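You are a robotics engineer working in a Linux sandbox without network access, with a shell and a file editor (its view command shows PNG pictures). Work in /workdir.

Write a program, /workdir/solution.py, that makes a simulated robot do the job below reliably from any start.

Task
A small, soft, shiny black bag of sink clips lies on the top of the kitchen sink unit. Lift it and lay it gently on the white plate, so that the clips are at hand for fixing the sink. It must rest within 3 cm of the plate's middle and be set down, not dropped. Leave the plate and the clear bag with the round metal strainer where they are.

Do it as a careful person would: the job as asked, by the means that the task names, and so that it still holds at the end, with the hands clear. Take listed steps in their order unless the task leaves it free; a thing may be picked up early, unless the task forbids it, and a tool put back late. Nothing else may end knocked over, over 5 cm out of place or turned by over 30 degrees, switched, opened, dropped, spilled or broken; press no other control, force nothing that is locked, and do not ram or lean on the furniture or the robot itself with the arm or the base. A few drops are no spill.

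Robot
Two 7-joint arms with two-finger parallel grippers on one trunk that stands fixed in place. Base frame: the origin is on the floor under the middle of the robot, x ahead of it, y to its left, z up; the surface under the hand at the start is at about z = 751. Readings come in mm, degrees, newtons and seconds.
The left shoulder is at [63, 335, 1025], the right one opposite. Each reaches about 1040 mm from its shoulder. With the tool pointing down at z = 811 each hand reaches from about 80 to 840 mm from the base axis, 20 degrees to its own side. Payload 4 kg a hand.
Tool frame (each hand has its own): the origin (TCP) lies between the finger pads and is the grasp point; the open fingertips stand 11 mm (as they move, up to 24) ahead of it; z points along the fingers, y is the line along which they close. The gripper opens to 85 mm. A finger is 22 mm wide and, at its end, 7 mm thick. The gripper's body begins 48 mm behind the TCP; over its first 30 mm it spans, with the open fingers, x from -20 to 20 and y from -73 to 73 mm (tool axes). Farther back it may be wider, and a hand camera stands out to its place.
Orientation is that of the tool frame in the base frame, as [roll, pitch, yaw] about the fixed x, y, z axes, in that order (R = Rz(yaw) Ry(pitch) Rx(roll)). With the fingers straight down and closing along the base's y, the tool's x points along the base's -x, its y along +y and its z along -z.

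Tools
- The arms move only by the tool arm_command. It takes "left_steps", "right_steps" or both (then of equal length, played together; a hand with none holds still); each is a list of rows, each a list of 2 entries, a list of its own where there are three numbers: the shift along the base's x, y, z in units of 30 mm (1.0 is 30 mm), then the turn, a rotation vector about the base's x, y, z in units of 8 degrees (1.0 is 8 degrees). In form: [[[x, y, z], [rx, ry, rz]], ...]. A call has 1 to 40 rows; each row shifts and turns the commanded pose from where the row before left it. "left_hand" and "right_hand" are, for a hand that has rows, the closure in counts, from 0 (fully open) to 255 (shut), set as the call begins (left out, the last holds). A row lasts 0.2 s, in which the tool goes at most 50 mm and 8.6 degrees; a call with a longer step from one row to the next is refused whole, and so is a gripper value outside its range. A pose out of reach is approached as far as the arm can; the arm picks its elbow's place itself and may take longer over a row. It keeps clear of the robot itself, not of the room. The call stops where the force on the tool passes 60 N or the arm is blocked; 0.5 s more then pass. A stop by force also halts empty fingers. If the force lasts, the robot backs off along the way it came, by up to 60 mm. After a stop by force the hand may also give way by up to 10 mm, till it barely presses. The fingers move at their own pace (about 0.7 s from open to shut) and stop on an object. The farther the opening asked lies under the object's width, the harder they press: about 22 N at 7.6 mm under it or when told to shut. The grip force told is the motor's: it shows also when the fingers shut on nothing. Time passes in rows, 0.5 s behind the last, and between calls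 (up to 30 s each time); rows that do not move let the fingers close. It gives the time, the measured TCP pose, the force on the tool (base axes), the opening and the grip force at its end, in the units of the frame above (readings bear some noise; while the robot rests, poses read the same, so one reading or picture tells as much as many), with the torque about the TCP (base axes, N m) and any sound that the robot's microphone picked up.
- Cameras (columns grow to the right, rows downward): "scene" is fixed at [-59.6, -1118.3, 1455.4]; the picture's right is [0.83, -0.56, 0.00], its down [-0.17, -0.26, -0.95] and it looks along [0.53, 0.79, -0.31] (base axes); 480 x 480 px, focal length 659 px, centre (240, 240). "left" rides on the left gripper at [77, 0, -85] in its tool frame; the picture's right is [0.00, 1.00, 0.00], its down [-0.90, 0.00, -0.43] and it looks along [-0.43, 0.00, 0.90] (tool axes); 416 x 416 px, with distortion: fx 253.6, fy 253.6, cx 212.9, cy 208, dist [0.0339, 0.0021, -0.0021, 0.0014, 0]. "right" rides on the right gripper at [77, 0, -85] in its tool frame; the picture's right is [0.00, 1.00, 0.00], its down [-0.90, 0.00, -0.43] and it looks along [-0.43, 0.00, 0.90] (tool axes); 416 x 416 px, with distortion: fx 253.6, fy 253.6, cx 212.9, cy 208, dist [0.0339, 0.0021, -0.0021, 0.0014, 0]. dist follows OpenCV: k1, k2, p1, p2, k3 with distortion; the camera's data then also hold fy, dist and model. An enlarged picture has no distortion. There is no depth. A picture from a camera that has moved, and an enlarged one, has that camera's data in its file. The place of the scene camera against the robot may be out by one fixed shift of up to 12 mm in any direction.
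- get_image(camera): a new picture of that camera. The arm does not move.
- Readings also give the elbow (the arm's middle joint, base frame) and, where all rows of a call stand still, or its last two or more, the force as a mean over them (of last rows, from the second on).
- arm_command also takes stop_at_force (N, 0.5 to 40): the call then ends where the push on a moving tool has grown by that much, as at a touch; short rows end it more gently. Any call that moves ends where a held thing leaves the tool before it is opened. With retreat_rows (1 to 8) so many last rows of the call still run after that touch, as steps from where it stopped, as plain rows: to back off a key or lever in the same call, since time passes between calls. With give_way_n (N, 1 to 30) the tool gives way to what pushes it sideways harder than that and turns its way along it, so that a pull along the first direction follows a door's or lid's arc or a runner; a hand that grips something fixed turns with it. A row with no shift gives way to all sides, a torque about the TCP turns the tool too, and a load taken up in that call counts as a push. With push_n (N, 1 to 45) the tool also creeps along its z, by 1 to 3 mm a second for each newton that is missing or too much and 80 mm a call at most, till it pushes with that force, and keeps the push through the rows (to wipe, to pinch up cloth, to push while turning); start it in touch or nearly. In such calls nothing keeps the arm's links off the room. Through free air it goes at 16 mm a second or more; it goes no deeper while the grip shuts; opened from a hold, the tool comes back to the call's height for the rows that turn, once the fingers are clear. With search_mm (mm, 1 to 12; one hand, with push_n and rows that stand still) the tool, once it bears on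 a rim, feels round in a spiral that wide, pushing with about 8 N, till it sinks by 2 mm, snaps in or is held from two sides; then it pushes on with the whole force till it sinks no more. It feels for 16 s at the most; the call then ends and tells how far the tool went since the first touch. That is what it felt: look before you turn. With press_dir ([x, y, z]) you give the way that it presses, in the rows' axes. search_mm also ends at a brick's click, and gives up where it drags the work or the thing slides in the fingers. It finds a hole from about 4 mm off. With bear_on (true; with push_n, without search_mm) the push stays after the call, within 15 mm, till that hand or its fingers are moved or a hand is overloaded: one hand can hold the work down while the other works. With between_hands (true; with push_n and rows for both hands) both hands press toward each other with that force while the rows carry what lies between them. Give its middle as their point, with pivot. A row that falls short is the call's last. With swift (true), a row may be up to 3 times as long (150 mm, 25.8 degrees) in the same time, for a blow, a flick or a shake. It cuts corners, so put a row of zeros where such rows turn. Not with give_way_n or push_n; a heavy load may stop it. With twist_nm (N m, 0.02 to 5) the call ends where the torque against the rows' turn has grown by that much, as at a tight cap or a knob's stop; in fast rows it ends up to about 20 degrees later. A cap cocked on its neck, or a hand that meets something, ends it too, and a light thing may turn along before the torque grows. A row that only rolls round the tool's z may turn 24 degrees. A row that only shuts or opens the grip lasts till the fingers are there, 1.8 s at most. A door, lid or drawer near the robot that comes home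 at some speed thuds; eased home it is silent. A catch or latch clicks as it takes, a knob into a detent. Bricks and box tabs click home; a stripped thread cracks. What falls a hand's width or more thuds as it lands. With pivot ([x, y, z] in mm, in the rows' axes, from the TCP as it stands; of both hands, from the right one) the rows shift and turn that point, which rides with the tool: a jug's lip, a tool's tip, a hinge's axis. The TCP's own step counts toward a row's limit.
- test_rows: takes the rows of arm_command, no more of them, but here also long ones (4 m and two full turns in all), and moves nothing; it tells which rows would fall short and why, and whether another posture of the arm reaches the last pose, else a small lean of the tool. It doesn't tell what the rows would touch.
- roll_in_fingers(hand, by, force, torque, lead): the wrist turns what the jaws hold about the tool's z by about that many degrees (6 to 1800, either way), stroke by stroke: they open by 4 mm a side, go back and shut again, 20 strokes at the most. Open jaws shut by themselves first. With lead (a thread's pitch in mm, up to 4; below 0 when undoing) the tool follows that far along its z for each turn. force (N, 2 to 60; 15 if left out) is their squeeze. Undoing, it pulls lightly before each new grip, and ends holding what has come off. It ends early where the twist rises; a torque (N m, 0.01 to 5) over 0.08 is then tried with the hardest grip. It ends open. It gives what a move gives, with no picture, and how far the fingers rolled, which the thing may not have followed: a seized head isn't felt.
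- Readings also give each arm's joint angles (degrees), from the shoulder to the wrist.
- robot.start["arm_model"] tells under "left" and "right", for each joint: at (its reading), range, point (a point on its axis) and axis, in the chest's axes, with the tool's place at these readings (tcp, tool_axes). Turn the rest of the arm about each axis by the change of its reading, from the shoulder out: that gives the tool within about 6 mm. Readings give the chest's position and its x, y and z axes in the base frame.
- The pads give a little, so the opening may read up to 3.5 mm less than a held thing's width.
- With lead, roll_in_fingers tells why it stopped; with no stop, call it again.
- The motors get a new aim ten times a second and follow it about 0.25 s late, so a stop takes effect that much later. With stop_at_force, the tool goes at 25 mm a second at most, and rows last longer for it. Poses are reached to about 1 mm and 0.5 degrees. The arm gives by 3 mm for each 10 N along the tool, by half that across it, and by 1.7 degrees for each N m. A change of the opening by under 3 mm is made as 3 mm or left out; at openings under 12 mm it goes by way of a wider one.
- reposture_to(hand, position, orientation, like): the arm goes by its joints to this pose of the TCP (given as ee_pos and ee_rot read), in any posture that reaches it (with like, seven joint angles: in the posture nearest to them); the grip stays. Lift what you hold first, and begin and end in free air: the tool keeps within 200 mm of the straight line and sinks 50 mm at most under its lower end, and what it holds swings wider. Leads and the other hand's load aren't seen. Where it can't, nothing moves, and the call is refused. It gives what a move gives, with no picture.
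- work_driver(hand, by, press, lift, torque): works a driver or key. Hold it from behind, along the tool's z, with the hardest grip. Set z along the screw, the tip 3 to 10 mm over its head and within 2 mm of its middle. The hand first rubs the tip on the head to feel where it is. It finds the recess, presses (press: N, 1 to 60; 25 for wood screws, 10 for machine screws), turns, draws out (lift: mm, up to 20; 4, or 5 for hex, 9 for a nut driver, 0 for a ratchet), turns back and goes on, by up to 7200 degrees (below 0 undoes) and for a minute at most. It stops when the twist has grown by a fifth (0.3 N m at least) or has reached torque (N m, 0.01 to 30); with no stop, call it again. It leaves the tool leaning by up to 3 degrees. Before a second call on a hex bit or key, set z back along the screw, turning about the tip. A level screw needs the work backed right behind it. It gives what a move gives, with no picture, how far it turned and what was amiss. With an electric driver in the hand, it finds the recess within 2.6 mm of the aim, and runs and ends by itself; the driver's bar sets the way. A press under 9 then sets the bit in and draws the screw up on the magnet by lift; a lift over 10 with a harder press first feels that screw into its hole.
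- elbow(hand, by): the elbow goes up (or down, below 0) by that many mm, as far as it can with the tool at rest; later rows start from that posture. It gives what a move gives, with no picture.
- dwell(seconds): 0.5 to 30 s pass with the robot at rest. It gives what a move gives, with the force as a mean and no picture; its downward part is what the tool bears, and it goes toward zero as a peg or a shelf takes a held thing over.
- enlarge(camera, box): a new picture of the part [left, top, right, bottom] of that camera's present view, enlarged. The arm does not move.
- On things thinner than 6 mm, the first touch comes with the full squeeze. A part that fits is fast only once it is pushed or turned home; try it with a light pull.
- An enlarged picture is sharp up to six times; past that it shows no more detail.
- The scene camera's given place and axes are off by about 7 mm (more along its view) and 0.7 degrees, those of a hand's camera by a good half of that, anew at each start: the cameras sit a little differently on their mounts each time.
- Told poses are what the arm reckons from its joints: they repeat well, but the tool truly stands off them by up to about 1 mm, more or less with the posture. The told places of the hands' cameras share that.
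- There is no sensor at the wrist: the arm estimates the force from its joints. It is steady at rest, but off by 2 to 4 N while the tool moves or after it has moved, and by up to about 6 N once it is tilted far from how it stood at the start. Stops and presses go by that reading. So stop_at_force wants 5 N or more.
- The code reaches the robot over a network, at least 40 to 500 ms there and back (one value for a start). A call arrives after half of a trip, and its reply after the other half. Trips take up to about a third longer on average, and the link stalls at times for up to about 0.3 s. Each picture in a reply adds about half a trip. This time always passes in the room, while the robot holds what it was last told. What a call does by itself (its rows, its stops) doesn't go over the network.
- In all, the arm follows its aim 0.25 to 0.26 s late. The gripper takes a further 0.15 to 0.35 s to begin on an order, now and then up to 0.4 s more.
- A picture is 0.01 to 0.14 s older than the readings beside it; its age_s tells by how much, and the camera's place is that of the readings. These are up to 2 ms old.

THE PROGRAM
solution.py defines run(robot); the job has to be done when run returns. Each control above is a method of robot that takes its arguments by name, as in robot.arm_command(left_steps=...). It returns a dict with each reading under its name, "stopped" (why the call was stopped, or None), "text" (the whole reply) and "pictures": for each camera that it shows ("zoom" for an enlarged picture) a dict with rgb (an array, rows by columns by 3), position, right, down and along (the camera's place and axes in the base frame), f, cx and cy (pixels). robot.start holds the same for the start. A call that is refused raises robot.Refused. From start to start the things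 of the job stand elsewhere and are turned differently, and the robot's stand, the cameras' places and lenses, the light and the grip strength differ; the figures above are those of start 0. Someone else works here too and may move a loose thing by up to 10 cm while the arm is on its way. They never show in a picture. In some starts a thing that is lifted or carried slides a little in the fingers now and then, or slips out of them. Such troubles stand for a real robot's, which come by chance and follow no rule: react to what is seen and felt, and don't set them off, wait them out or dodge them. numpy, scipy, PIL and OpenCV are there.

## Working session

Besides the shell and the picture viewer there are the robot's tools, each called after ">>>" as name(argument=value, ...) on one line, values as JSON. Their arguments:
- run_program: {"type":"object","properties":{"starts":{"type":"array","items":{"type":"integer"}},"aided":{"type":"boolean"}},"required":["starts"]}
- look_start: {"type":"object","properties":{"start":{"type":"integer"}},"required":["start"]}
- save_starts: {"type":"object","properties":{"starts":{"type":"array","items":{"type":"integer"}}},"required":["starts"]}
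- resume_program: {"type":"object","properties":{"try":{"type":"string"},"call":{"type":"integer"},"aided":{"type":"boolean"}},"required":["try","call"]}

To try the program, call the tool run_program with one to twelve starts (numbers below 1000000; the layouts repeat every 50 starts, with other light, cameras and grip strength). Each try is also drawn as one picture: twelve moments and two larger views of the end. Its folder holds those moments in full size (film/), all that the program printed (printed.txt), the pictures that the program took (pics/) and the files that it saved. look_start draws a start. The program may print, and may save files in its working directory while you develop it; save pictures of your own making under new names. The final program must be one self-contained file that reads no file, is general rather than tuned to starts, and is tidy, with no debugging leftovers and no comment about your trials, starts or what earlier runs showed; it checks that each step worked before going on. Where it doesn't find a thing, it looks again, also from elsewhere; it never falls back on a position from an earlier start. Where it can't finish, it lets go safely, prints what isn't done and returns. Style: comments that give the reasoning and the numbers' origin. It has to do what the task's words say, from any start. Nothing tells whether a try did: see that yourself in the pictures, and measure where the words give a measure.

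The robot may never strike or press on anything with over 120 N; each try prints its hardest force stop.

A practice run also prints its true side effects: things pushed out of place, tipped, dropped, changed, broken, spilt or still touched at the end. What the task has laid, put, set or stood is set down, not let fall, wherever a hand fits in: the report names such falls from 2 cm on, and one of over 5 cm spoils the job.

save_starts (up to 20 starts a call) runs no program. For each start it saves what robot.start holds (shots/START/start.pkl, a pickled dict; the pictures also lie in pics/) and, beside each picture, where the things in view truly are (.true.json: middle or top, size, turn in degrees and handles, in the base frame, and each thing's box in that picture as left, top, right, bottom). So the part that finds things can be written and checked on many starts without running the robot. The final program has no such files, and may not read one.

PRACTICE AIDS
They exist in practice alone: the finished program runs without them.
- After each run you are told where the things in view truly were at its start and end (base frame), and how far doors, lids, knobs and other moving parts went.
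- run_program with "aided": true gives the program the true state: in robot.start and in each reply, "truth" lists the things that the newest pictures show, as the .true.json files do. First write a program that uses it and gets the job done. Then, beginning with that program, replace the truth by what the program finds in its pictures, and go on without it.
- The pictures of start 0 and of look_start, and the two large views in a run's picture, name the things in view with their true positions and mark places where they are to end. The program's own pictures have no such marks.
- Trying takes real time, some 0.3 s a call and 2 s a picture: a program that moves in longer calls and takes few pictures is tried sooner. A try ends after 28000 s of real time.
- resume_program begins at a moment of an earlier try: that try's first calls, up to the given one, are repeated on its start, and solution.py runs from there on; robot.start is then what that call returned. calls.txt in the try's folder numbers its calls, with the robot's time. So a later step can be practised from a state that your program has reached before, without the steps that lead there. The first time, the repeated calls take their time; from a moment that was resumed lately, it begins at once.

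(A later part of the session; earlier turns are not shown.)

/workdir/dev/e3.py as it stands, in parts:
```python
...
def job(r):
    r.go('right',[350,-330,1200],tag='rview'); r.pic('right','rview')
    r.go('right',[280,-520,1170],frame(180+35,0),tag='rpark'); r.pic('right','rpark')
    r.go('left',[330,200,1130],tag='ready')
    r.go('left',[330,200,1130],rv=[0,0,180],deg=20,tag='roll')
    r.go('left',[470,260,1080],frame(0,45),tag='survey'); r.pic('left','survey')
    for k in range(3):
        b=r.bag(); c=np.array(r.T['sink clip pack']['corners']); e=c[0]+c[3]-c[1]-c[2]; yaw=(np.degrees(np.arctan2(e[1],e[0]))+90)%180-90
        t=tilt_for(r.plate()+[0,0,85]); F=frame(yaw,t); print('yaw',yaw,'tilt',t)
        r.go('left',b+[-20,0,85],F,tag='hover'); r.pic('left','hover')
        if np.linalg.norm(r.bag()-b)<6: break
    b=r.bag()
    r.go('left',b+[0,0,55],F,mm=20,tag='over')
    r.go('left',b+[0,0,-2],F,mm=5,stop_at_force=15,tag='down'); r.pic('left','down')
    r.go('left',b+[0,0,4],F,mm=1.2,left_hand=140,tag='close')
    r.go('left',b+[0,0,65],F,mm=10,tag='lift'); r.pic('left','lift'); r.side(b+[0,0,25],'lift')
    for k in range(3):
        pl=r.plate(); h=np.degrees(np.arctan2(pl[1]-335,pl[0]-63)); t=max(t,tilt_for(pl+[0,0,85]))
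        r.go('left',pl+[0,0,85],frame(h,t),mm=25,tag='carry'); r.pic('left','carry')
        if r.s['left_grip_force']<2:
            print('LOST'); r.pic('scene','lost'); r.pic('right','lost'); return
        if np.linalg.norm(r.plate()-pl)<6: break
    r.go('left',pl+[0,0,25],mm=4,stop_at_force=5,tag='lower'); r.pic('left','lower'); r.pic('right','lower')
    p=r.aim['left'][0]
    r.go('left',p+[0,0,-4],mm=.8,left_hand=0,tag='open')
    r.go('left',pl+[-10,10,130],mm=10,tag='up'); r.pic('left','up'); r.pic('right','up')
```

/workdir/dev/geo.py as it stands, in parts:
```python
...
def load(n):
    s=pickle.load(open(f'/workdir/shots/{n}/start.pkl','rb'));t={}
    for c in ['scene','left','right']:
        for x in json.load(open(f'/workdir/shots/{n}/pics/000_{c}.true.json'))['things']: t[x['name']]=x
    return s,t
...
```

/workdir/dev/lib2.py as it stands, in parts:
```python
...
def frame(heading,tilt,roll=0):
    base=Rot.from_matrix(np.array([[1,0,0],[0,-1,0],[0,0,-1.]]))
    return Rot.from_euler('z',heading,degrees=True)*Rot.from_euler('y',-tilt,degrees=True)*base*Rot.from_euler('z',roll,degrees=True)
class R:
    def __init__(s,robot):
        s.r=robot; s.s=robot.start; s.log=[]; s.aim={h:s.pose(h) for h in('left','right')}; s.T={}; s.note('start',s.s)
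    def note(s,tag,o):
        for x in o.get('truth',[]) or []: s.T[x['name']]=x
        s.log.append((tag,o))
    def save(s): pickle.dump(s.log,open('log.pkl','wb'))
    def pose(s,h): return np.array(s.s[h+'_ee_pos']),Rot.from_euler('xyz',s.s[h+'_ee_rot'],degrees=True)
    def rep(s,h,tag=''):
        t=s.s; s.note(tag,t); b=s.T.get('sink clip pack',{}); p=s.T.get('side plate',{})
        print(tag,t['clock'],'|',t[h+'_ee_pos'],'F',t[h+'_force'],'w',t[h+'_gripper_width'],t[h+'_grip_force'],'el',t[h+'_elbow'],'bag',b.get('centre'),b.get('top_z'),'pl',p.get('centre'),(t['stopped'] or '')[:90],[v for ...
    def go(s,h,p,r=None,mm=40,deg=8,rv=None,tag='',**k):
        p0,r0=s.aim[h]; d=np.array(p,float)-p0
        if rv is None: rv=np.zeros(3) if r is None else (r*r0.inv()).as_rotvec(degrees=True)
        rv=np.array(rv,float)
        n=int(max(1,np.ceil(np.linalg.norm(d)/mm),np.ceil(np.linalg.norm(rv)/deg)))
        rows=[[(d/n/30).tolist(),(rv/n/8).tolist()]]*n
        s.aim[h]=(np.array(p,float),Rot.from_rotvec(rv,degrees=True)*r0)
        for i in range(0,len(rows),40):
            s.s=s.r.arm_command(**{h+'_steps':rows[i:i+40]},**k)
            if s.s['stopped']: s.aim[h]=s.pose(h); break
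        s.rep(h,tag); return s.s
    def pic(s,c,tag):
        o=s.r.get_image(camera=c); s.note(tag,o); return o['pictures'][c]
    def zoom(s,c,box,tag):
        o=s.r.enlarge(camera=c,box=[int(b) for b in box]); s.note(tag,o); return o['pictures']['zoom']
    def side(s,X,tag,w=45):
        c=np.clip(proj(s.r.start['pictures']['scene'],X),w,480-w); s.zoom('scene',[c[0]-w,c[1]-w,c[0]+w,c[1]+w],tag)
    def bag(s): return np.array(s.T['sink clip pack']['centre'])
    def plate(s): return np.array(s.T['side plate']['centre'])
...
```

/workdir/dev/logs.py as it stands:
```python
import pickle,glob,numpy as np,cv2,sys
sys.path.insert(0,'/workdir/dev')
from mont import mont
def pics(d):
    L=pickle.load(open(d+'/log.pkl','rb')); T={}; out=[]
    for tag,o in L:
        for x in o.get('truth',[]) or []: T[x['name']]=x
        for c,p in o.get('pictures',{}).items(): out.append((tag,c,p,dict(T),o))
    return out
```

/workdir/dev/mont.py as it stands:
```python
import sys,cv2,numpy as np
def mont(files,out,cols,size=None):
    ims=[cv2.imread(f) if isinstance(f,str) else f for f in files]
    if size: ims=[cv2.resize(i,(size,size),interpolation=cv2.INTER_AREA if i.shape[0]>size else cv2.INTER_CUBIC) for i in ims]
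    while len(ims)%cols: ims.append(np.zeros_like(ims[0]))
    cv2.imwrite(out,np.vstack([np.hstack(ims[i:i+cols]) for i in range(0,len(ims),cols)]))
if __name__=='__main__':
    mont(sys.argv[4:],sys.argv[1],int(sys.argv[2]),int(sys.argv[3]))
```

View /workdir/dev/m1.png

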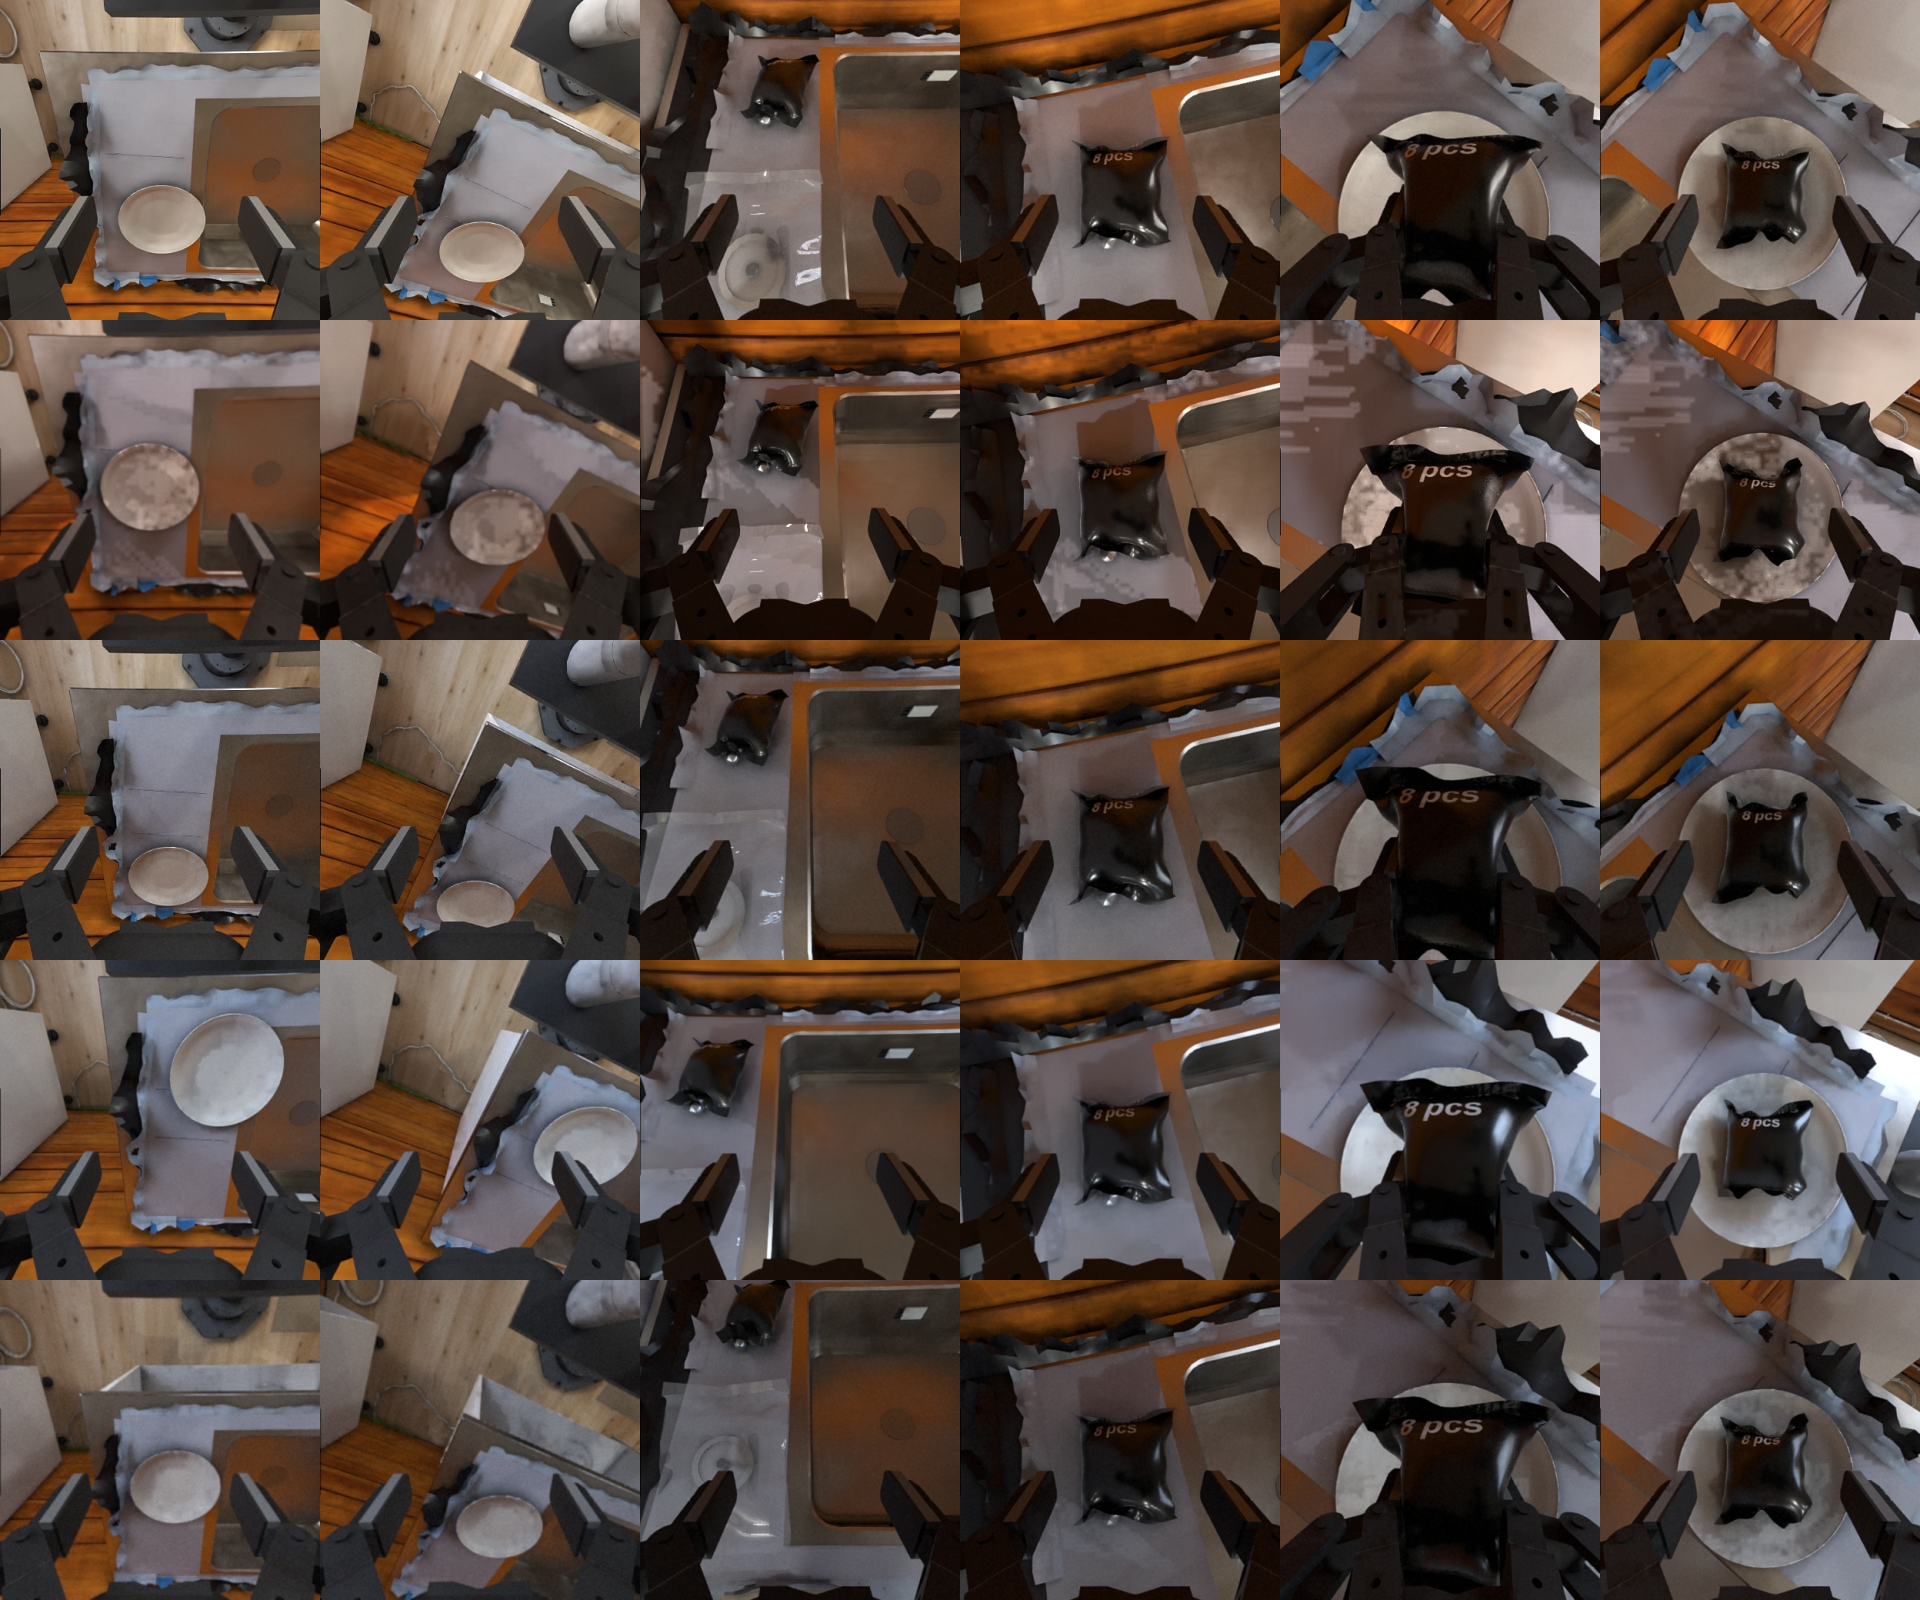

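View /workdir/dev/m2.png

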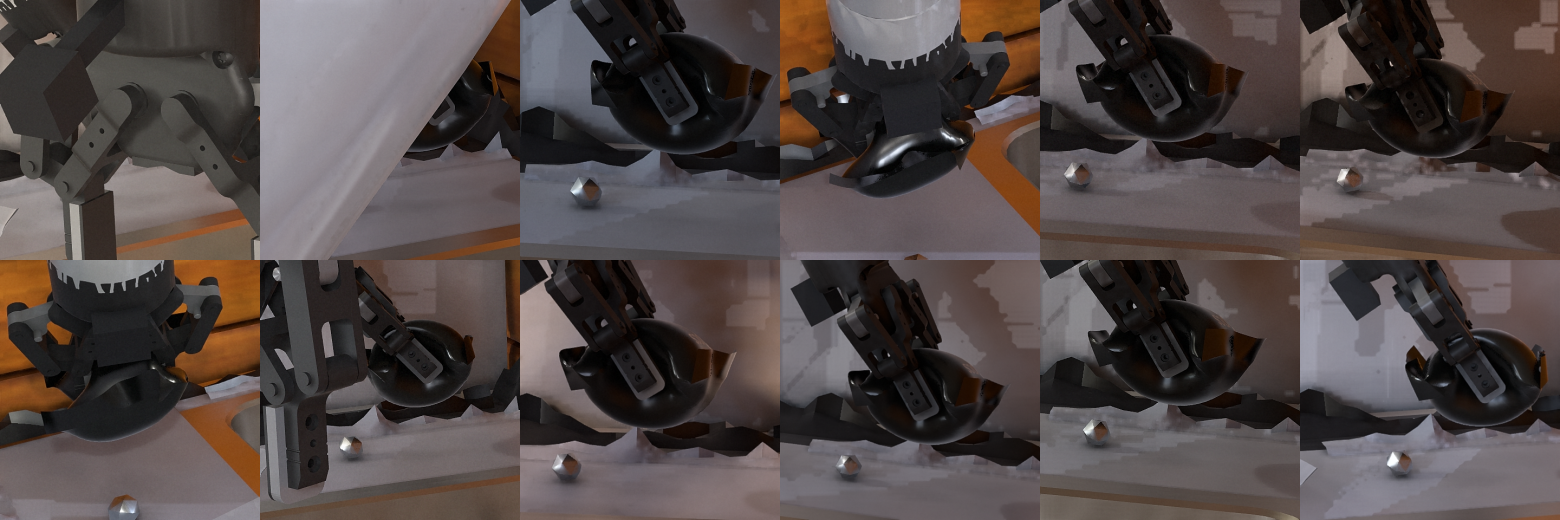

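```bash
cd /workdir; python3 - <<'E'
s=open('dev/lib2.py').read()
s=s.replace("        print(tag,t['clock']","        if t['stopped'] and tag!='lower' or tag in s.loud: print(tag,t['clock']").replace("class R:\n","class R:\n    loud=()\n")
open('dev/lib2.py','w').write(s)
s=open('dev/e3.py').read()
s=s.replace("r.go('right',[350,-330,1200],tag='rview')","r.go('right',[290,-400,1170],frame(0,20,180),tag='rview')")
s=s.replace("    r.go('right',[280,-520,1170],frame(180+35,0),tag='rpark'); r.pic('right','rpark')\n","    r.go('right',[300,-480,1190],frame(0,15,180),tag='rpark'); r.pic('right','rpark'); print(r.s['right_ee_pos'])\n")
s=s.replace("; print('yaw',yaw,'tilt',t)","").replace("[470,260,1080],frame(0,45)","[490,290,1080],frame(0,50)").replace("; r.side(b+[0,0,25],'lift')","")
s=s.replace("        if r.s['left_grip_force']<2:","        print('in hand',(r.bag()-r.pose('left')[0]).round(),r.s['left_gripper_width'],r.s['left_grip_force'])\n        if r.s['left_grip_force']<2:")
open('dev/e3.py','w').write(s)
E
cat dev/lib2.py dev/e3.py > solution.py
```

```text
(no output)
```

>>> run_program(starts=[12,13,14,15,16,17,19,53,105,1216,50018,777001], aided=true)

```text
start 12: the program ran to its end; ended at 43 s after 25 calls; force stops 0; side effects: none; picture: runs/005_start12/film.png
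truly, at the start (base frame, mm): sink clip pack middle [674.0, 347.0, 947.0]; side plate middle [626.0, -298.0, 927.0], turned 132.0 degrees; strainer kit bag middle [420.0, 370.0, 935.0]; bagged sink strainer middle [420.0, 370.0, 928.0], turned -90.0 degrees
truly, at the end (base frame, mm): sink clip pack middle [629.0, -300.0, 949.0]; side plate middle [626.0, -298.0, 927.0], turned 132.0 degrees
[299.9, -479.3, 1189.1]
in hand [ 2. -3. -8.] 40.5 11.7

start 13: the program ran to its end; ended at 45 s after 25 calls; force stops 0; side effects: none; picture: runs/005_start13/film.png
truly, at the start (base frame, mm): sink clip pack middle [624.0, 347.0, 947.0]; side plate middle [515.0, -303.0, 927.0], turned 57.0 degrees; strainer kit bag middle [370.0, 370.0, 935.0]; bagged sink strainer middle [370.0, 370.0, 928.0], turned -90.0 degrees
truly, at the end (base frame, mm): sink clip pack middle [517.0, -305.0, 949.0]; side plate middle [515.0, -303.0, 927.0], turned 57.0 degrees
[299.0, -479.2, 1190.7]
in hand [ 0. -2. -8.] 40.0 11.1

start 14: the program ran to its end; ended at 39 s after 25 calls; force stops 0; side effects: none; picture: runs/005_start14/film.png
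truly, at the start (base frame, mm): sink clip pack middle [624.0, 297.0, 947.0]; side plate middle [579.0, -328.0, 927.0], turned 162.0 degrees; strainer kit bag middle [370.0, 320.0, 935.0]; bagged sink strainer middle [370.0, 320.0, 928.0], turned -90.0 degrees
truly, at the end (base frame, mm): sink clip pack middle [581.0, -329.0, 949.0]; side plate middle [579.0, -328.0, 927.0], turned 162.0 degrees
[300.3, -480.7, 1190.3]
in hand [ 3. -1. -8.] 42.0 9.3

start 15: the program ran to its end; ended at 39 s after 25 calls; force stops 0; side effects: none; picture: runs/005_start15/film.png
truly, at the start (base frame, mm): sink clip pack middle [674.0, 347.0, 947.0]; side plate middle [466.0, -287.0, 927.0], turned -157.0 degrees; strainer kit bag middle [420.0, 370.0, 935.0]; bagged sink strainer middle [420.0, 370.0, 928.0], turned -90.0 degrees
truly, at the end (base frame, mm): sink clip pack middle [467.0, -288.0, 949.0]; side plate middle [466.0, -287.0, 927.0], turned -157.0 degrees
[300.4, -480.5, 1190.7]
in hand [ 4. -2. -9.] 41.6 9.8

start 16: the program ran to its end; ended at 35 s after 25 calls; force stops 0; side effects: none; picture: runs/005_start16/film.png
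truly, at the start (base frame, mm): sink clip pack middle [624.0, 397.0, 947.0]; side plate middle [630.0, -270.0, 927.0], turned 175.0 degrees; strainer kit bag middle [370.0, 420.0, 935.0]; bagged sink strainer middle [370.0, 420.0, 928.0], turned -90.0 degrees
truly, at the end (base frame, mm): sink clip pack middle [617.0, -78.0, 777.0]; side plate middle [630.0, -270.0, 927.0], turned 175.0 degrees
[299.9, -479.6, 1190.5]
in hand [  3.  -3. -10.] 41.0 11.1

start 17: the program ran to its end; ended at 39 s after 25 calls; force stops 0; side effects: none; picture: runs/005_start17/film.png
truly, at the start (base frame, mm): sink clip pack middle [674.0, 297.0, 947.0]; side plate middle [415.0, -337.0, 927.0], turned -147.0 degrees; strainer kit bag middle [420.0, 320.0, 935.0]; bagged sink strainer middle [420.0, 320.0, 928.0], turned -90.0 degrees
truly, at the end (base frame, mm): sink clip pack middle [419.0, -335.0, 949.0]; side plate middle [415.0, -337.0, 927.0], turned -147.0 degrees
[299.4, -480.1, 1190.3]
in hand [ 5. -2. -9.] 42.8 9.5

start 19: the program ran to its end; ended at 44 s after 25 calls; force stops 0; side effects: none; picture: runs/005_start19/film.png
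truly, at the start (base frame, mm): sink clip pack middle [724.0, 297.0, 947.0]; side plate middle [404.0, -341.0, 927.0], turned -30.0 degrees; strainer kit bag middle [470.0, 320.0, 935.0]; bagged sink strainer middle [470.0, 320.0, 928.0], turned -90.0 degrees
truly, at the end (base frame, mm): sink clip pack middle [406.0, -343.0, 949.0]; side plate middle [404.0, -341.0, 927.0], turned -30.0 degrees
[299.5, -480.2, 1189.9]
in hand [ 3. -3. -7.] 40.8 11.5

start 53: the program ran to its end; ended at 38 s after 25 calls; force stops 0; side effects: none; picture: runs/005_start53/film.png
truly, at the start (base frame, mm): sink clip pack middle [724.0, 347.0, 947.0]; side plate middle [443.0, -272.0, 927.0], turned -87.0 degrees; strainer kit bag middle [470.0, 370.0, 935.0]; bagged sink strainer middle [470.0, 370.0, 928.0], turned -90.0 degrees
truly, at the end (base frame, mm): sink clip pack middle [446.0, -273.0, 949.0]; side plate middle [443.0, -272.0, 927.0], turned -87.0 degrees
[300.5, -479.7, 1190.0]
in hand [  0.  -2. -10.] 41.6 9.2

start 105: the program ran to its end; ended at 40 s after 25 calls; force stops 0; side effects: none; picture: runs/005_start105/film.png
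truly, at the start (base frame, mm): sink clip pack middle [674.0, 347.0, 947.0]; side plate middle [665.0, -315.0, 927.0], turned 65.0 degrees; strainer kit bag middle [420.0, 370.0, 935.0]; bagged sink strainer middle [420.0, 370.0, 928.0], turned -90.0 degrees
truly, at the end (base frame, mm): sink clip pack middle [668.0, -319.0, 948.0]; side plate middle [665.0, -315.0, 927.0], turned 65.0 degrees
[299.7, -479.9, 1189.9]
in hand [ 2. -3. -7.] 41.9 11.3

start 1216: the program ran to its end; ended at 38 s after 25 calls; force stops 0; side effects: none; picture: runs/005_start1216/film.png
truly, at the start (base frame, mm): sink clip pack middle [624.0, 397.0, 947.0]; side plate middle [630.0, -270.0, 927.0], turned 175.0 degrees; strainer kit bag middle [370.0, 420.0, 935.0]; bagged sink strainer middle [370.0, 420.0, 928.0], turned -90.0 degrees
truly, at the end (base frame, mm): sink clip pack middle [616.0, -78.0, 779.0]; side plate middle [630.0, -270.0, 927.0], turned 175.0 degrees
[300.2, -480.6, 1189.6]
in hand [ 4.  1. -8.] 41.2 10.8

start 50018: the program ran to its end; ended at 46 s after 25 calls; force stops 0; side effects: none; picture: runs/005_start50018/film.png
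truly, at the start (base frame, mm): sink clip pack middle [774.0, 347.0, 947.0]; side plate middle [561.0, -301.0, 927.0], turned 112.0 degrees; strainer kit bag middle [520.0, 370.0, 935.0]; bagged sink strainer middle [520.0, 370.0, 928.0], turned -90.0 degrees
truly, at the end (base frame, mm): sink clip pack middle [565.0, -301.0, 948.0]; side plate middle [561.0, -301.0, 927.0], turned 112.0 degrees
[300.6, -480.6, 1190.0]
in hand [ 5. -1. -8.] 41.2 11.1

start 777001: the program ran to its end; ended at 39 s after 25 calls; force stops 0; side effects: none; picture: runs/005_start777001/film.png
truly, at the start (base frame, mm): sink clip pack middle [674.0, 347.0, 947.0]; side plate middle [409.0, -300.0, 927.0], turned 175.0 degrees; strainer kit bag middle [420.0, 370.0, 935.0]; bagged sink strainer middle [420.0, 370.0, 928.0], turned -90.0 degrees
truly, at the end (base frame, mm): sink clip pack middle [408.0, -304.0, 949.0]; side plate middle [409.0, -300.0, 927.0], turned 175.0 degrees
[300.4, -480.4, 1190.3]
in hand [ 3. -3. -9.] 41.6 9.3
```

```bash
cd /workdir; cat > dev/show.py <<'E'
import pickle,sys
L=pickle.load(open(sys.argv[1]+'/log.pkl','rb')); T={}
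for tag,o in L:
    for x in o.get('truth',[]) or []: T[x['name']]=x
    if o.get('pictures'): continue
    h='left'
    print(tag,o['clock'],o[h+'_ee_pos'],'F',o[h+'_force'],'w',o[h+'_gripper_width'],o[h+'_grip_force'],'bag',T.get('sink clip pack',{}).get('centre'),'pl',T.get('side plate',{}).get('centre'),(o['stopped'] or '')[:60],[l for l in o['text'].split('\n') if 'sound' in l or 'hear' in l])
E
python3 dev/show.py runs/005_start16 | tail -7;python3 dev/show.py runs/005_start1216 | tail -7; python3 - <<'E'
import sys; sys.path.insert(0,'dev')
from logs import *
ims=[]
for n in (16,1216):
    for tag,c,p,T,o in pics(f'runs/005_start{n}'):
        if tag in ('rpark','carry','lower','up'): ims.append(p['rgb'][...,::-1])
mont(ims,'dev/m1.png',6,320)
E
```

```text
down 17.5 [624.0, 396.8, 944.7] F [-0.3, -0.2, 2.7] w 85.0 0.1 bag [623.0, 396.0, 943.0] pl [630.0, -270.0, 927.0]  []
close 19.2 [624.9, 397.2, 955.3] F [1.0, 0.0, 7.9] w 42.9 14.7 bag [629.0, 396.0, 950.0] pl [630.0, -270.0, 927.0]  []
lift 21.1 [623.8, 397.2, 1011.5] F [0.2, 0.8, -2.1] w 41.0 11.2 bag [628.0, 396.0, 1003.0] pl [630.0, -270.0, 927.0]  []
carry 25.7 [629.3, -65.1, 1012.6] F [1.9, 0.7, 1.3] w 41.0 11.1 bag [632.0, -68.0, 1004.0] pl [630.0, -270.0, 927.0]  []
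lower 29.4 [629.1, -65.0, 951.4] F [1.1, -0.6, 1.9] w 41.0 10.9 bag [632.0, -68.0, 943.0] pl [630.0, -270.0, 927.0]  []
open 31.7 [628.6, -64.5, 947.7] F [1.7, -0.4, 3.5] w 85.0 0.1 bag [617.0, -78.0, 777.0] pl [630.0, -270.0, 927.0]  []
up 34.5 [618.8, -54.7, 1057.2] F [0.0, -0.5, 1.4] w 85.0 0.1 bag [617.0, -78.0, 777.0] pl [630.0, -270.0, 927.0]  []
down 18.8 [623.9, 397.2, 945.0] F [0.5, -1.9, 2.7] w 85.3 0.0 bag [624.0, 396.0, 944.0] pl [630.0, -270.0, 927.0]  []
close 21.2 [624.9, 398.1, 954.7] F [0.6, -0.9, 7.9] w 42.0 14.8 bag [629.0, 401.0, 950.0] pl [630.0, -270.0, 927.0]  []
lift 23.3 [624.5, 397.9, 1012.1] F [0.0, -1.0, 1.7] w 41.2 10.5 bag [628.0, 400.0, 1004.0] pl [630.0, -270.0, 927.0]  []
carry 28.1 [628.7, -65.6, 1011.5] F [-0.7, -2.4, 0.4] w 41.2 10.8 bag [633.0, -65.0, 1004.0] pl [630.0, -270.0, 927.0]  []
lower 31.8 [628.0, -65.3, 951.7] F [-0.3, -0.9, 0.7] w 41.2 10.9 bag [632.0, -65.0, 944.0] pl [630.0, -270.0, 927.0]  []
open 34.6 [628.2, -65.8, 948.1] F [-0.5, -2.2, 2.3] w 85.3 0.1 bag [616.0, -78.0, 779.0] pl [630.0, -270.0, 927.0]  []
up 37.4 [618.4, -54.8, 1056.5] F [-0.3, -2.0, 2.7] w 85.3 0.1 bag [616.0, -78.0, 779.0] pl [630.0, -270.0, 927.0]  []
```

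View /workdir/dev/m1.png

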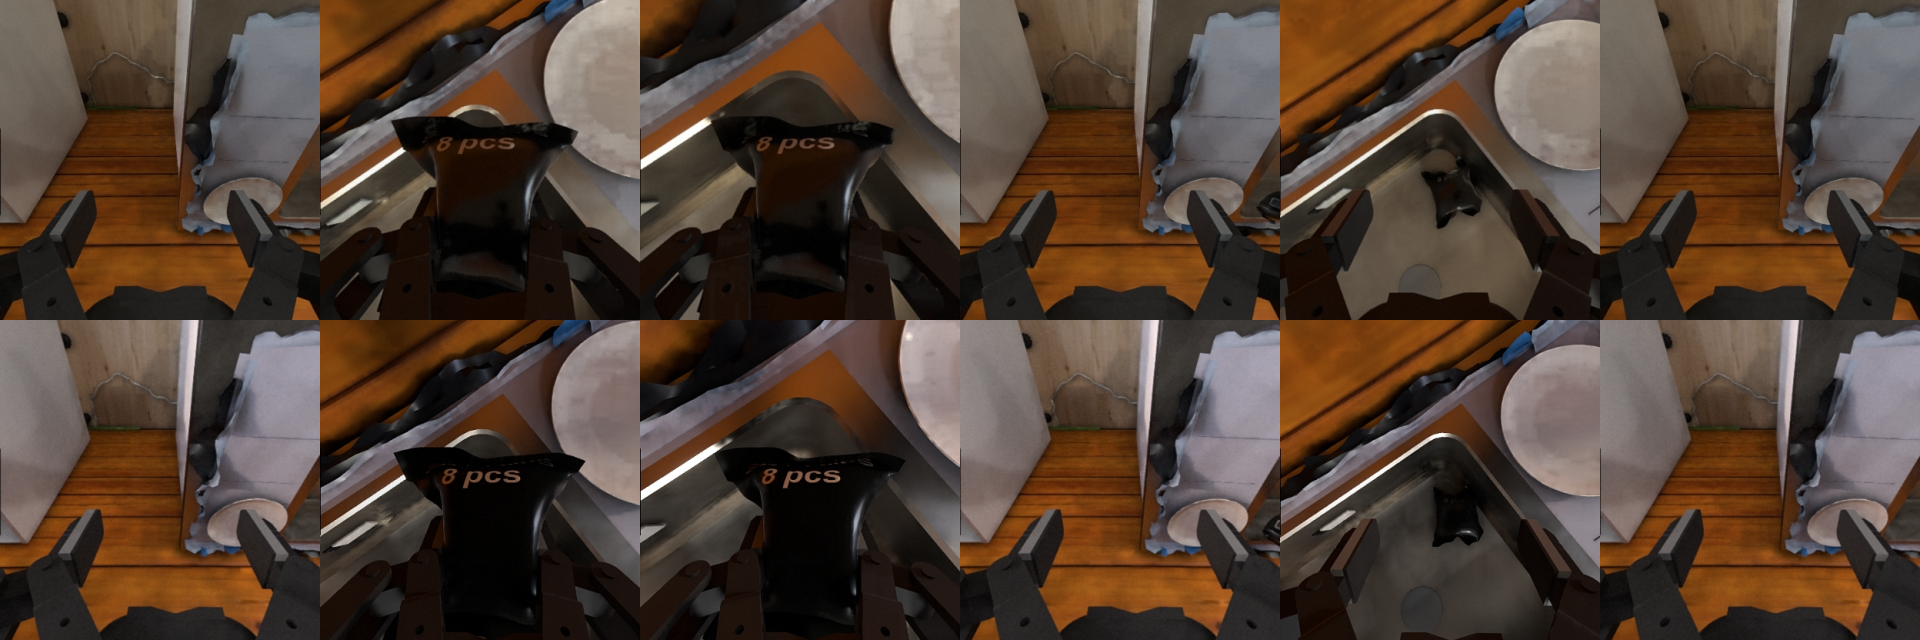

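```bash
cd /workdir; python3 - <<'E'
import pickle
L=pickle.load(open('runs/005_start16/log.pkl','rb'))
for tag,o in L:
    if o.get('pictures'): continue
    if tag=='carry': print(o['text'][:900]); print(list(o))
    print(tag,o['left_joint angles'],o['left_elbow'],o['left_ee_rot'])
for n in (12,14):
  L=pickle.load(open(f'runs/005_start{n}/log.pkl','rb'))
  for tag,o in L:
    if o.get('pictures') or tag not in ('lift','carry'): continue
    print(n,tag,o['left_joint angles'],o['left_elbow'],o['left_ee_rot'])
E
```

```text
rview [35.0, -0.8, 8.2, 71.6, 0.1, 109.2, 153.1] [58.9, 336.9, 1446.0] [-180.0, 0.0, -179.9]
rpark [35.1, -0.8, 8.1, 71.6, 0.1, 109.2, 153.0] [58.9, 336.9, 1446.0] [-180.0, 0.0, -179.9]
ready [33.6, -2.2, 7.8, 93.3, 0.3, 89.1, 154.1] [50.1, 343.1, 1445.1] [179.9, -0.1, -179.9]
roll [26.4, -2.1, 1.0, 93.2, 0.0, 88.8, -25.5] [48.1, 342.1, 1445.0] [179.9, -0.1, 0.2]
survey [19.4, -10.3, 6.9, 130.7, 45.7, 14.4, -51.9] [-8.0, 359.9, 1439.0] [180.0, -49.9, -0.3]
hover [114.4, -25.5, 114.9, 103.9, 18.5, 32.4, 10.3] [146.0, 484.0, 1407.1] [179.7, -34.8, -13.4]
over [121.1, -28.9, 121.2, 103.9, 22.8, 28.3, 7.3] [175.8, 492.0, 1396.0] [179.8, -34.9, -13.4]
down [126.6, -32.4, 129.4, 108.9, 28.1, 18.6, 3.8] [204.0, 497.9, 1383.0] [179.8, -34.9, -13.4]
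close [125.8, -31.5, 128.2, 108.3, 27.6, 19.9, 4.0] [198.9, 495.9, 1386.0] [-179.8, -35.1, -13.5]
lift [120.0, -28.4, 119.5, 103.2, 23.5, 29.6, 6.3] [170.9, 492.1, 1396.8] [-179.8, -35.1, -13.4]
clock: 25.7
left_ee_pos: [629.3, -65.1, 1012.6]
left_ee_rot: [179.9, -35.1, -36.5]
left_force: [1.9, 0.7, 1.3]
left_moment: [0.01, 0.63, 0.13]
left_gripper_width: 41.0
left_grip_force: 11.1
left_joint angles: [175.3, -57.8, 94.2, 81.2, 81.3, 64.6, -44.3]
left_elbow: [413.0, 345.8, 1253.9]
left hand out of reach, approached as far as the arm can: row 19 (row 19: joint 1 at its end (1 is at the shoulder); short by 7.0 mm and 0.0 degrees)
right_ee_pos: [299.9, -479.8, 1190.5]
right_ee_rot: [179.9, 15.0, 179.8]
right_force: [-0.8, 2.5, 0.2]
right_moment: [-0.55, -0.29, -0.05]
right_gripper_width: 85.0
right_grip_force: 0.0
right_joint angles: [61.6, -38.0, 42.0, 93.7, 30.6, 99.4, 166.3]
right_elbow: [-56.1, -557.8, 1359.1]
left joints allow a turn about the tool's z of: [220.0, -130.0]
chest position: [-0.0, 0.1, 1024.9]
chest axes: [[1.0, 0.0, -0.0001], [0.0, 1.0, 0.0], [0.0001, 0.0, 1.0]]
['stopped', 'text', 'clock', 'left_ee_pos', 'left_ee_rot', 'left_force', 'left_moment', 'left_gripper_width', 'left_grip_force', 'left_joint angles', 'left_elbow', 'left hand out of reach, approached as far as the arm can', 'right_ee_pos', 'right_ee_rot', 'right_force', 'right_moment', 'right_gripper_width', 'right_grip_force', 'right_joint angles', 'right_elbow', "left joints allow a turn about the tool's z of", 'chest position', 'chest axes', 'truth', 'pictures']
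carry [175.3, -57.8, 94.2, 81.2, 81.3, 64.6, -44.3] [413.0, 345.8, 1253.9] [179.9, -35.1, -36.5]
lower [175.2, -61.3, 98.6, 86.9, 87.2, 59.3, -50.4] [426.0, 348.1, 1232.1] [-179.9, -35.0, -36.6]
open [175.1, -61.5, 98.8, 87.2, 87.6, 59.0, -50.8] [427.0, 348.1, 1231.0] [-179.9, -35.0, -36.6]
up [174.0, -53.9, 91.7, 79.2, 76.5, 67.6, -41.3] [394.9, 353.1, 1278.0] [-179.9, -35.1, -36.6]
12 lift [14.5, 25.1, 32.1, 95.3, -46.5, 38.5, 55.6] [236.9, 290.9, 1404.9] [179.8, -35.1, -13.0]
12 carry [54.8, 58.0, 30.2, 31.6, -31.5, 59.2, 10.4] [272.0, 40.9, 1244.9] [179.7, -35.1, -48.2]
14 lift [17.6, 17.3, 24.5, 104.9, -35.4, 29.6, 43.6] [184.0, 297.0, 1426.0] [-179.9, -34.9, -13.4]
14 carry [57.5, 55.2, 22.4, 36.1, -23.6, 55.8, 9.0] [251.2, 39.9, 1262.9] [179.8, -35.3, -51.8]
```

```bash
cd /workdir; cat > dev/kin.py <<'E'
import numpy as np,pickle
from scipy.spatial.transform import Rotation as Rot
from scipy.optimize import least_squares
M=pickle.load(open('/workdir/shots/0/start.pkl','rb'))['arm_model']
def fk(q,h='left'):
    m=M[h]; R=np.eye(3); t=np.zeros(3); pts=[]
    for a,a0,p,ax in zip(q,m['at'],m['point'],m['axis']):
        p=np.array(p); pts.append(R@p+t); r=Rot.from_rotvec(np.array(ax)/np.linalg.norm(ax)*(a-a0),degrees=True).as_matrix()
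        t=t+R@(p-r@p); R=R@r
    o=np.array([0,0,1025.])
    return np.array(pts)+o,R@m['tcp']+t+o,R@np.array(m['tool_axes']).T
def ik(p,R,q0,ey,h='left'):
    def f(q):
        P,t,A=fk(q,h); return np.r_[t-p,300*Rot.from_matrix(A@R.as_matrix().T).as_rotvec(),.3*(P[3][1]-ey)]
    return least_squares(f,q0).x
E
python3 - <<'E'
import sys; sys.path.insert(0,'dev')
from kin import *; from lib2 import frame; from geo import load
L=pickle.load(open('runs/004_start5/log.pkl','rb'))
for tag,o in L:
    if not o.get('pictures'): print(tag,o['left_joint angles'],o['left_elbow'])
for p,hd,t in [([470,230,1090],0,35),([490,260,1080],0,40),([450,200,1100],0,30),([400,180,1120],0,15)]:
  for ey in (200,150):
    q=ik(np.array(p),frame(hd,t),[80,20,50,110,-10,40,0],ey); print(p,t,q.round(),fk(q)[0][[3,5]].round().tolist())
for n in range(20):
    s,t=load(n); print(n,[(s['pictures'][c]['f'],s['pictures'][c]['cx'],s['pictures'][c]['rgb'].shape[0], round(s['pictures'][c]['dist'][0],2)) for c in ('left',)],s['left_joint angles'],s['right_joint angles'])
    p=s['pictures']['left']; R=Rot.from_euler('xyz',s['left_ee_rot'],degrees=True).inv(); print('     ',R.apply(p['position']-s['left_ee_pos']).round(),R.apply(p['along']).round(2))
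E
```

```text
rview [-22.6, 14.5, -56.9, 74.6, 12.2, 97.1, 148.1] [149.9, 376.1, 1432.9]
rpark [-22.6, 14.5, -56.9, 74.6, 12.2, 97.0, 148.1] [148.8, 376.0, 1433.2]
ready [-33.6, -1.6, -56.3, 91.9, -1.3, 88.7, 157.3] [41.0, 327.0, 1445.2]
roll [-84.3, -29.5, -66.4, 91.6, -27.1, 99.8, 15.7] [30.0, 120.1, 1388.1]
survey [-72.7, -31.8, -54.6, 125.4, -58.9, 40.1, 48.0] [-14.8, 116.9, 1379.9]
hover [-145.4, -33.0, -108.9, 102.0, -78.0, 54.7, 81.1] [245.2, 186.2, 1374.0]
over [-148.8, -37.4, -112.2, 101.4, -83.5, 54.3, 84.5] [275.0, 183.0, 1355.1]
down [-151.6, -42.0, -116.6, 106.1, -93.5, 52.7, 94.7] [304.0, 181.0, 1334.2]
close [-151.5, -41.2, -116.1, 105.5, -92.4, 53.3, 93.9] [300.0, 183.0, 1337.8]
lift [-148.8, -36.5, -111.9, 100.4, -82.0, 55.0, 83.3] [271.1, 185.8, 1359.0]
carry [-123.1, -65.9, -114.6, 29.0, -70.3, 59.6, 19.3] [258.8, -2.2, 1191.0]
lower [-121.0, -68.0, -115.4, 34.8, -72.5, 55.4, 23.5] [250.0, -14.0, 1177.1]
open [-120.8, -68.2, -115.6, 35.3, -72.8, 55.0, 24.0] [249.0, -15.0, 1175.1]
up [-123.5, -62.9, -112.5, 26.3, -69.6, 64.6, 16.8] [256.0, 7.1, 1211.0]
[470, 230, 1090] 35 [125.  20. 126. 116. -22.  42.  10.] [[-11.0, 200.0, 1419.0], [292.0, 230.0, 1344.0]]
[470, 230, 1090] 35 [115.  26. 124. 116. -35.  47.  22.] [[-6.0, 150.0, 1400.0], [292.0, 230.0, 1344.0]]
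[490, 260, 1080] 40 [121.  19. 127. 121. -31.  33.  23.] [[0.0, 200.0, 1421.0], [291.0, 260.0, 1317.0]]
[490, 260, 1080] 40 [110.  26. 124. 121. -45.  39.  36.] [[9.0, 150.0, 1402.0], [291.0, 260.0, 1317.0]]
[450, 200, 1100] 30 [126.  20. 123. 110. -18.  51.   2.] [[-15.0, 200.0, 1418.0], [295.0, 200.0, 1368.0]]
[450, 200, 1100] 30 [117.  27. 122. 110. -29.  55.  13.] [[-14.0, 150.0, 1398.0], [295.0, 200.0, 1368.0]]
[400, 180, 1120] 15 [118.  19. 115.  98. -16.  75.  -3.] [[6.0, 200.0, 1422.0], [320.0, 180.0, 1419.0]]
[400, 180, 1120] 15 [111.  26. 116.  98. -25.  79.   7.] [[7.0, 150.0, 1402.0], [320.0, 180.0, 1419.0]]
0 [(253.6, 212.9, 416, np.float64(0.03))] [30.7, 6.4, -3.7, 71.7, 0.4, 102.0, 145.7] [33.4, 4.9, 0.2, 76.0, 0.0, 99.1, 146.8]
      [ 77.   0. -84.] [-0.43  0.    0.9 ]
1 [(253.6, 212.9, 416, np.float64(0.03))] [19.9, 5.9, -15.9, 80.2, 1.6, 94.1, 144.4] [31.9, 3.3, 1.1, 71.3, -0.1, 105.5, 149.2]
      [ 76.  -0. -85.] [-0.43 -0.    0.9 ]
2 [(253.6, 212.9, 416, np.float64(0.03))] [36.5, 9.5, -0.9, 74.7, 0.2, 95.8, 142.6] [28.8, 1.2, -1.3, 80.2, 0.0, 98.5, 149.9]
      [ 77.  -1. -85.] [-0.43  0.    0.9 ]
3 [(253.6, 212.9, 416, np.float64(0.03))] [39.0, -1.3, 11.0, 77.6, 0.3, 103.6, 152.2] [32.2, 7.7, -3.0, 68.2, 0.4, 104.2, 144.9]
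      [ 77.  -0. -85.] [-0.43  0.    0.9 ]
4 [(253.6, 212.9, 416, np.float64(0.03))] [30.1, 5.6, -3.7, 72.6, 0.4, 101.9, 146.3] [-11.9, 15.2, -46.3, 77.5, 10.9, 91.8, 147.0]
      [ 76.   1. -85.] [-0.43 -0.    0.9 ]
5 [(253.6, 212.9, 416, np.float64(0.03))] [-22.7, 14.5, -56.9, 74.6, 12.2, 97.0, 148.1] [11.0, 18.1, -25.1, 70.4, 7.6, 93.0, 145.4]
      [ 76.   0. -85.] [-0.43 -0.    0.9 ]
6 [(253.6, 212.9, 416, np.float64(0.03))] [33.9, 8.7, -0.8, 60.8, 0.3, 110.5, 145.5] [27.3, 6.3, -6.3, 64.5, 0.7, 109.2, 146.7]
      [ 76.  -0. -85.] [-0.43  0.    0.9 ]
7 [(253.6, 212.9, 416, np.float64(0.03))] [33.2, 5.8, 0.1, 69.6, 0.0, 104.7, 146.9] [0.2, 16.6, -35.5, 74.0, 9.5, 92.3, 145.9]
      [ 76.  -0. -85.] [-0.43  0.    0.9 ]
8 [(253.6, 212.9, 416, np.float64(0.03))] [8.2, 4.0, -25.8, 80.7, 1.7, 95.6, 146.3] [32.5, 3.6, 0.4, 79.4, 0.1, 97.2, 147.9]
      [ 77.   1. -85.] [-0.43  0.    0.9 ]
9 [(253.6, 212.9, 416, np.float64(0.03))] [27.6, -0.6, -0.8, 81.6, 0.0, 99.0, 151.6] [29.2, 2.2, -1.6, 77.5, 0.1, 100.3, 149.2]
      [ 77.  -1. -85.] [-0.43  0.    0.9 ]
10 [(253.6, 212.9, 416, np.float64(0.03))] [-1.2, 4.1, -16.9, 86.4, 1.2, 89.7, 164.4] [33.3, 11.0, -4.1, 58.3, 0.9, 110.8, 143.1]
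      [ 78.   0. -85.] [-0.43  0.    0.9 ]
11 [(253.6, 212.9, 416, np.float64(0.03))] [23.7, 5.7, -10.2, 65.9, 1.0, 108.2, 146.1] [27.6, 12.3, -14.1, 60.3, 3.1, 107.8, 139.4]
      [ 77.   1. -85.] [-0.43 -0.    0.9 ]
12 [(253.6, 212.9, 416, np.float64(0.03))] [31.6, 6.2, -2.7, 72.3, 0.3, 101.5, 145.8] [-5.8, 15.1, -39.6, 76.5, 9.5, 91.8, 147.5]
      [ 78.  -0. -85.] [-0.43 -0.    0.9 ]
13 [(253.6, 212.9, 416, np.float64(0.03))] [33.3, 0.7, 4.3, 76.7, 0.0, 102.6, 150.9] [35.7, 11.5, -1.9, 59.5, 0.4, 108.9, 142.5]
      [ 76.  -0. -85.] [-0.43  0.    0.9 ]
14 [(253.6, 212.9, 416, np.float64(0.03))] [31.7, 2.5, 1.2, 74.4, -0.1, 103.1, 149.5] [31.9, 7.7, -3.5, 67.7, 0.4, 104.7, 144.8]
      [ 78.   0. -85.] [-0.43 -0.    0.9 ]
15 [(253.6, 212.9, 416, np.float64(0.03))] [31.0, 2.7, -0.3, 76.3, 0.1, 100.8, 148.7] [12.0, 18.6, -24.6, 69.7, 7.7, 93.2, 144.8]
      [ 77.  -1. -85.] [-0.43  0.    0.9 ]
16 [(253.6, 212.9, 416, np.float64(0.03))] [35.1, -0.8, 8.2, 71.6, 0.1, 109.2, 153.0] [35.5, 7.4, -0.1, 77.9, 0.0, 94.7, 144.4]
      [ 77.  -0. -85.] [-0.43  0.    0.9 ]
17 [(253.6, 212.9, 416, np.float64(0.03))] [27.9, 5.7, -6.5, 72.2, 0.7, 102.2, 146.1] [29.1, 4.7, -3.6, 71.9, 0.4, 103.4, 147.3]
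      [ 76.   1. -84.] [-0.43 -0.    0.9 ]
18 [(253.6, 212.9, 416, np.float64(0.03))] [2.6, 6.7, -16.8, 83.6, 1.9, 90.0, 160.7] [30.2, 3.9, -2.1, 75.6, 0.1, 100.5, 147.7]
      [ 77.   1. -85.] [-0.43 -0.    0.9 ]
19 [(253.6, 212.9, 416, np.float64(0.03))] [32.1, 5.2, -1.2, 72.2, 0.1, 102.4, 146.8] [-32.8, 17.3, -70.1, 81.4, 16.3, 92.4, 144.3]
      [ 77.   0. -85.] [-0.43 -0.    0.9 ]
```

```bash
cd /workdir; python3 - <<'E'
import sys; sys.path.insert(0,'dev')
from kin import *; from lib2 import frame; from geo import load; from rect import *
qh=ik(np.array([520,260,1070]),frame(0,45),[80,20,80,110,-10,40,0],190); print(qh.round(),fk(qh)[0][[3,5]].round())
qr=ik(np.array([330,-340,1190]),frame(0,10,180),[-30,15,-40,90,10,90,140],-460,'right'); print(qr.round(),fk(qr,'right')[0][[3,5]].round())
qp=ik(np.array([270,-570,1190]),frame(0,0,180),[-40,15,-20,90,10,90,140],-500,'right'); print(qp.round(),fk(qp,'right')[0][[3,5]].round())
for n in range(20):
    s,t=load(n); q0=np.array(s['left_joint angles']); mx=[];my=[];mz=[]
    for a in np.linspace(0,1,30):
        P,tc,A=fk(q0+(qh-q0)*a); pts=[(P[3],55),(P[4],50),(P[5],55),(P[6],50),(tc+A@[90,0,-175],40),(tc+A@[77,0,-85],25),(tc,50)]
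        mx.append(max([p[0]+r for p,r in pts if p[2]+r>1375]));my.append(max(p[1]+r for p,r in pts if p[0]+r>190));mz.append(tc[2])
    print(n,round(mx[0]),round(max(mx)),'cab',t['sink clip pack']['centre'][0]-154,'y',round(max(my)),'z',round(min(mz)),end=' | ')
ims=[]
for n,c in ((0,'right'),(9,'left')):
    s,t=load(n); off=np.array(t['sink clip pack']['centre'])-[674,297,947]
    ims.append(top(s['pictures'][c],[540+off[0],-30+off[1]],917,half=300,res=.8,grid=20))
cv2.imwrite('dev/m1.png',np.hstack(ims))
E
```

```text
[110.  19. 116. 124. -46.  24.  36.] [[  24.  190. 1420.]
 [ 301.  260. 1289.]]
[-110.   21. -134.   91.   19.   94.  159.] [[  -5. -460. 1420.]
 [ 276. -340. 1495.]]
[-111.   27. -104.   77.   28.  108.  195.] [[ -21. -500. 1402.]
 [ 270. -570. 1500.]]
0 408 455 cab 520.0 y 315 z 1039 | 1 407 453 cab 520.0 y 315 z 1018 | 2 419 451 cab 470.0 y 315 z 1034 | 3 379 443 cab 570.0 y 315 z 1041 | 4 405 454 cab 520.0 y 315 z 1038 | 5 466 504 cab 520.0 y 431 z 986 | 6 409 459 cab 470.0 y 315 z 1055 | 7 405 455 cab 570.0 y 315 z 1045 | 8 399 456 cab 470.0 y 315 z 1014 | 9 384 445 cab 570.0 y 315 z 1030 | 10 444 472 cab 470.0 y 324 z 1008 | 11 399 461 cab 470.0 y 315 z 1045 | 12 407 454 cab 520.0 y 315 z 1039 | 13 388 448 cab 470.0 y 315 z 1039 | 14 394 451 cab 470.0 y 315 z 1040 | 15 395 450 cab 520.0 y 315 z 1036 | 16 376 449 cab 470.0 y 315 z 1048 | 17 404 455 cab 520.0 y 315 z 1037 | 18 457 479 cab 620.0 y 315 z 1010 | 19 403 453 cab 570.0 y 315 z 1041 | 
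```

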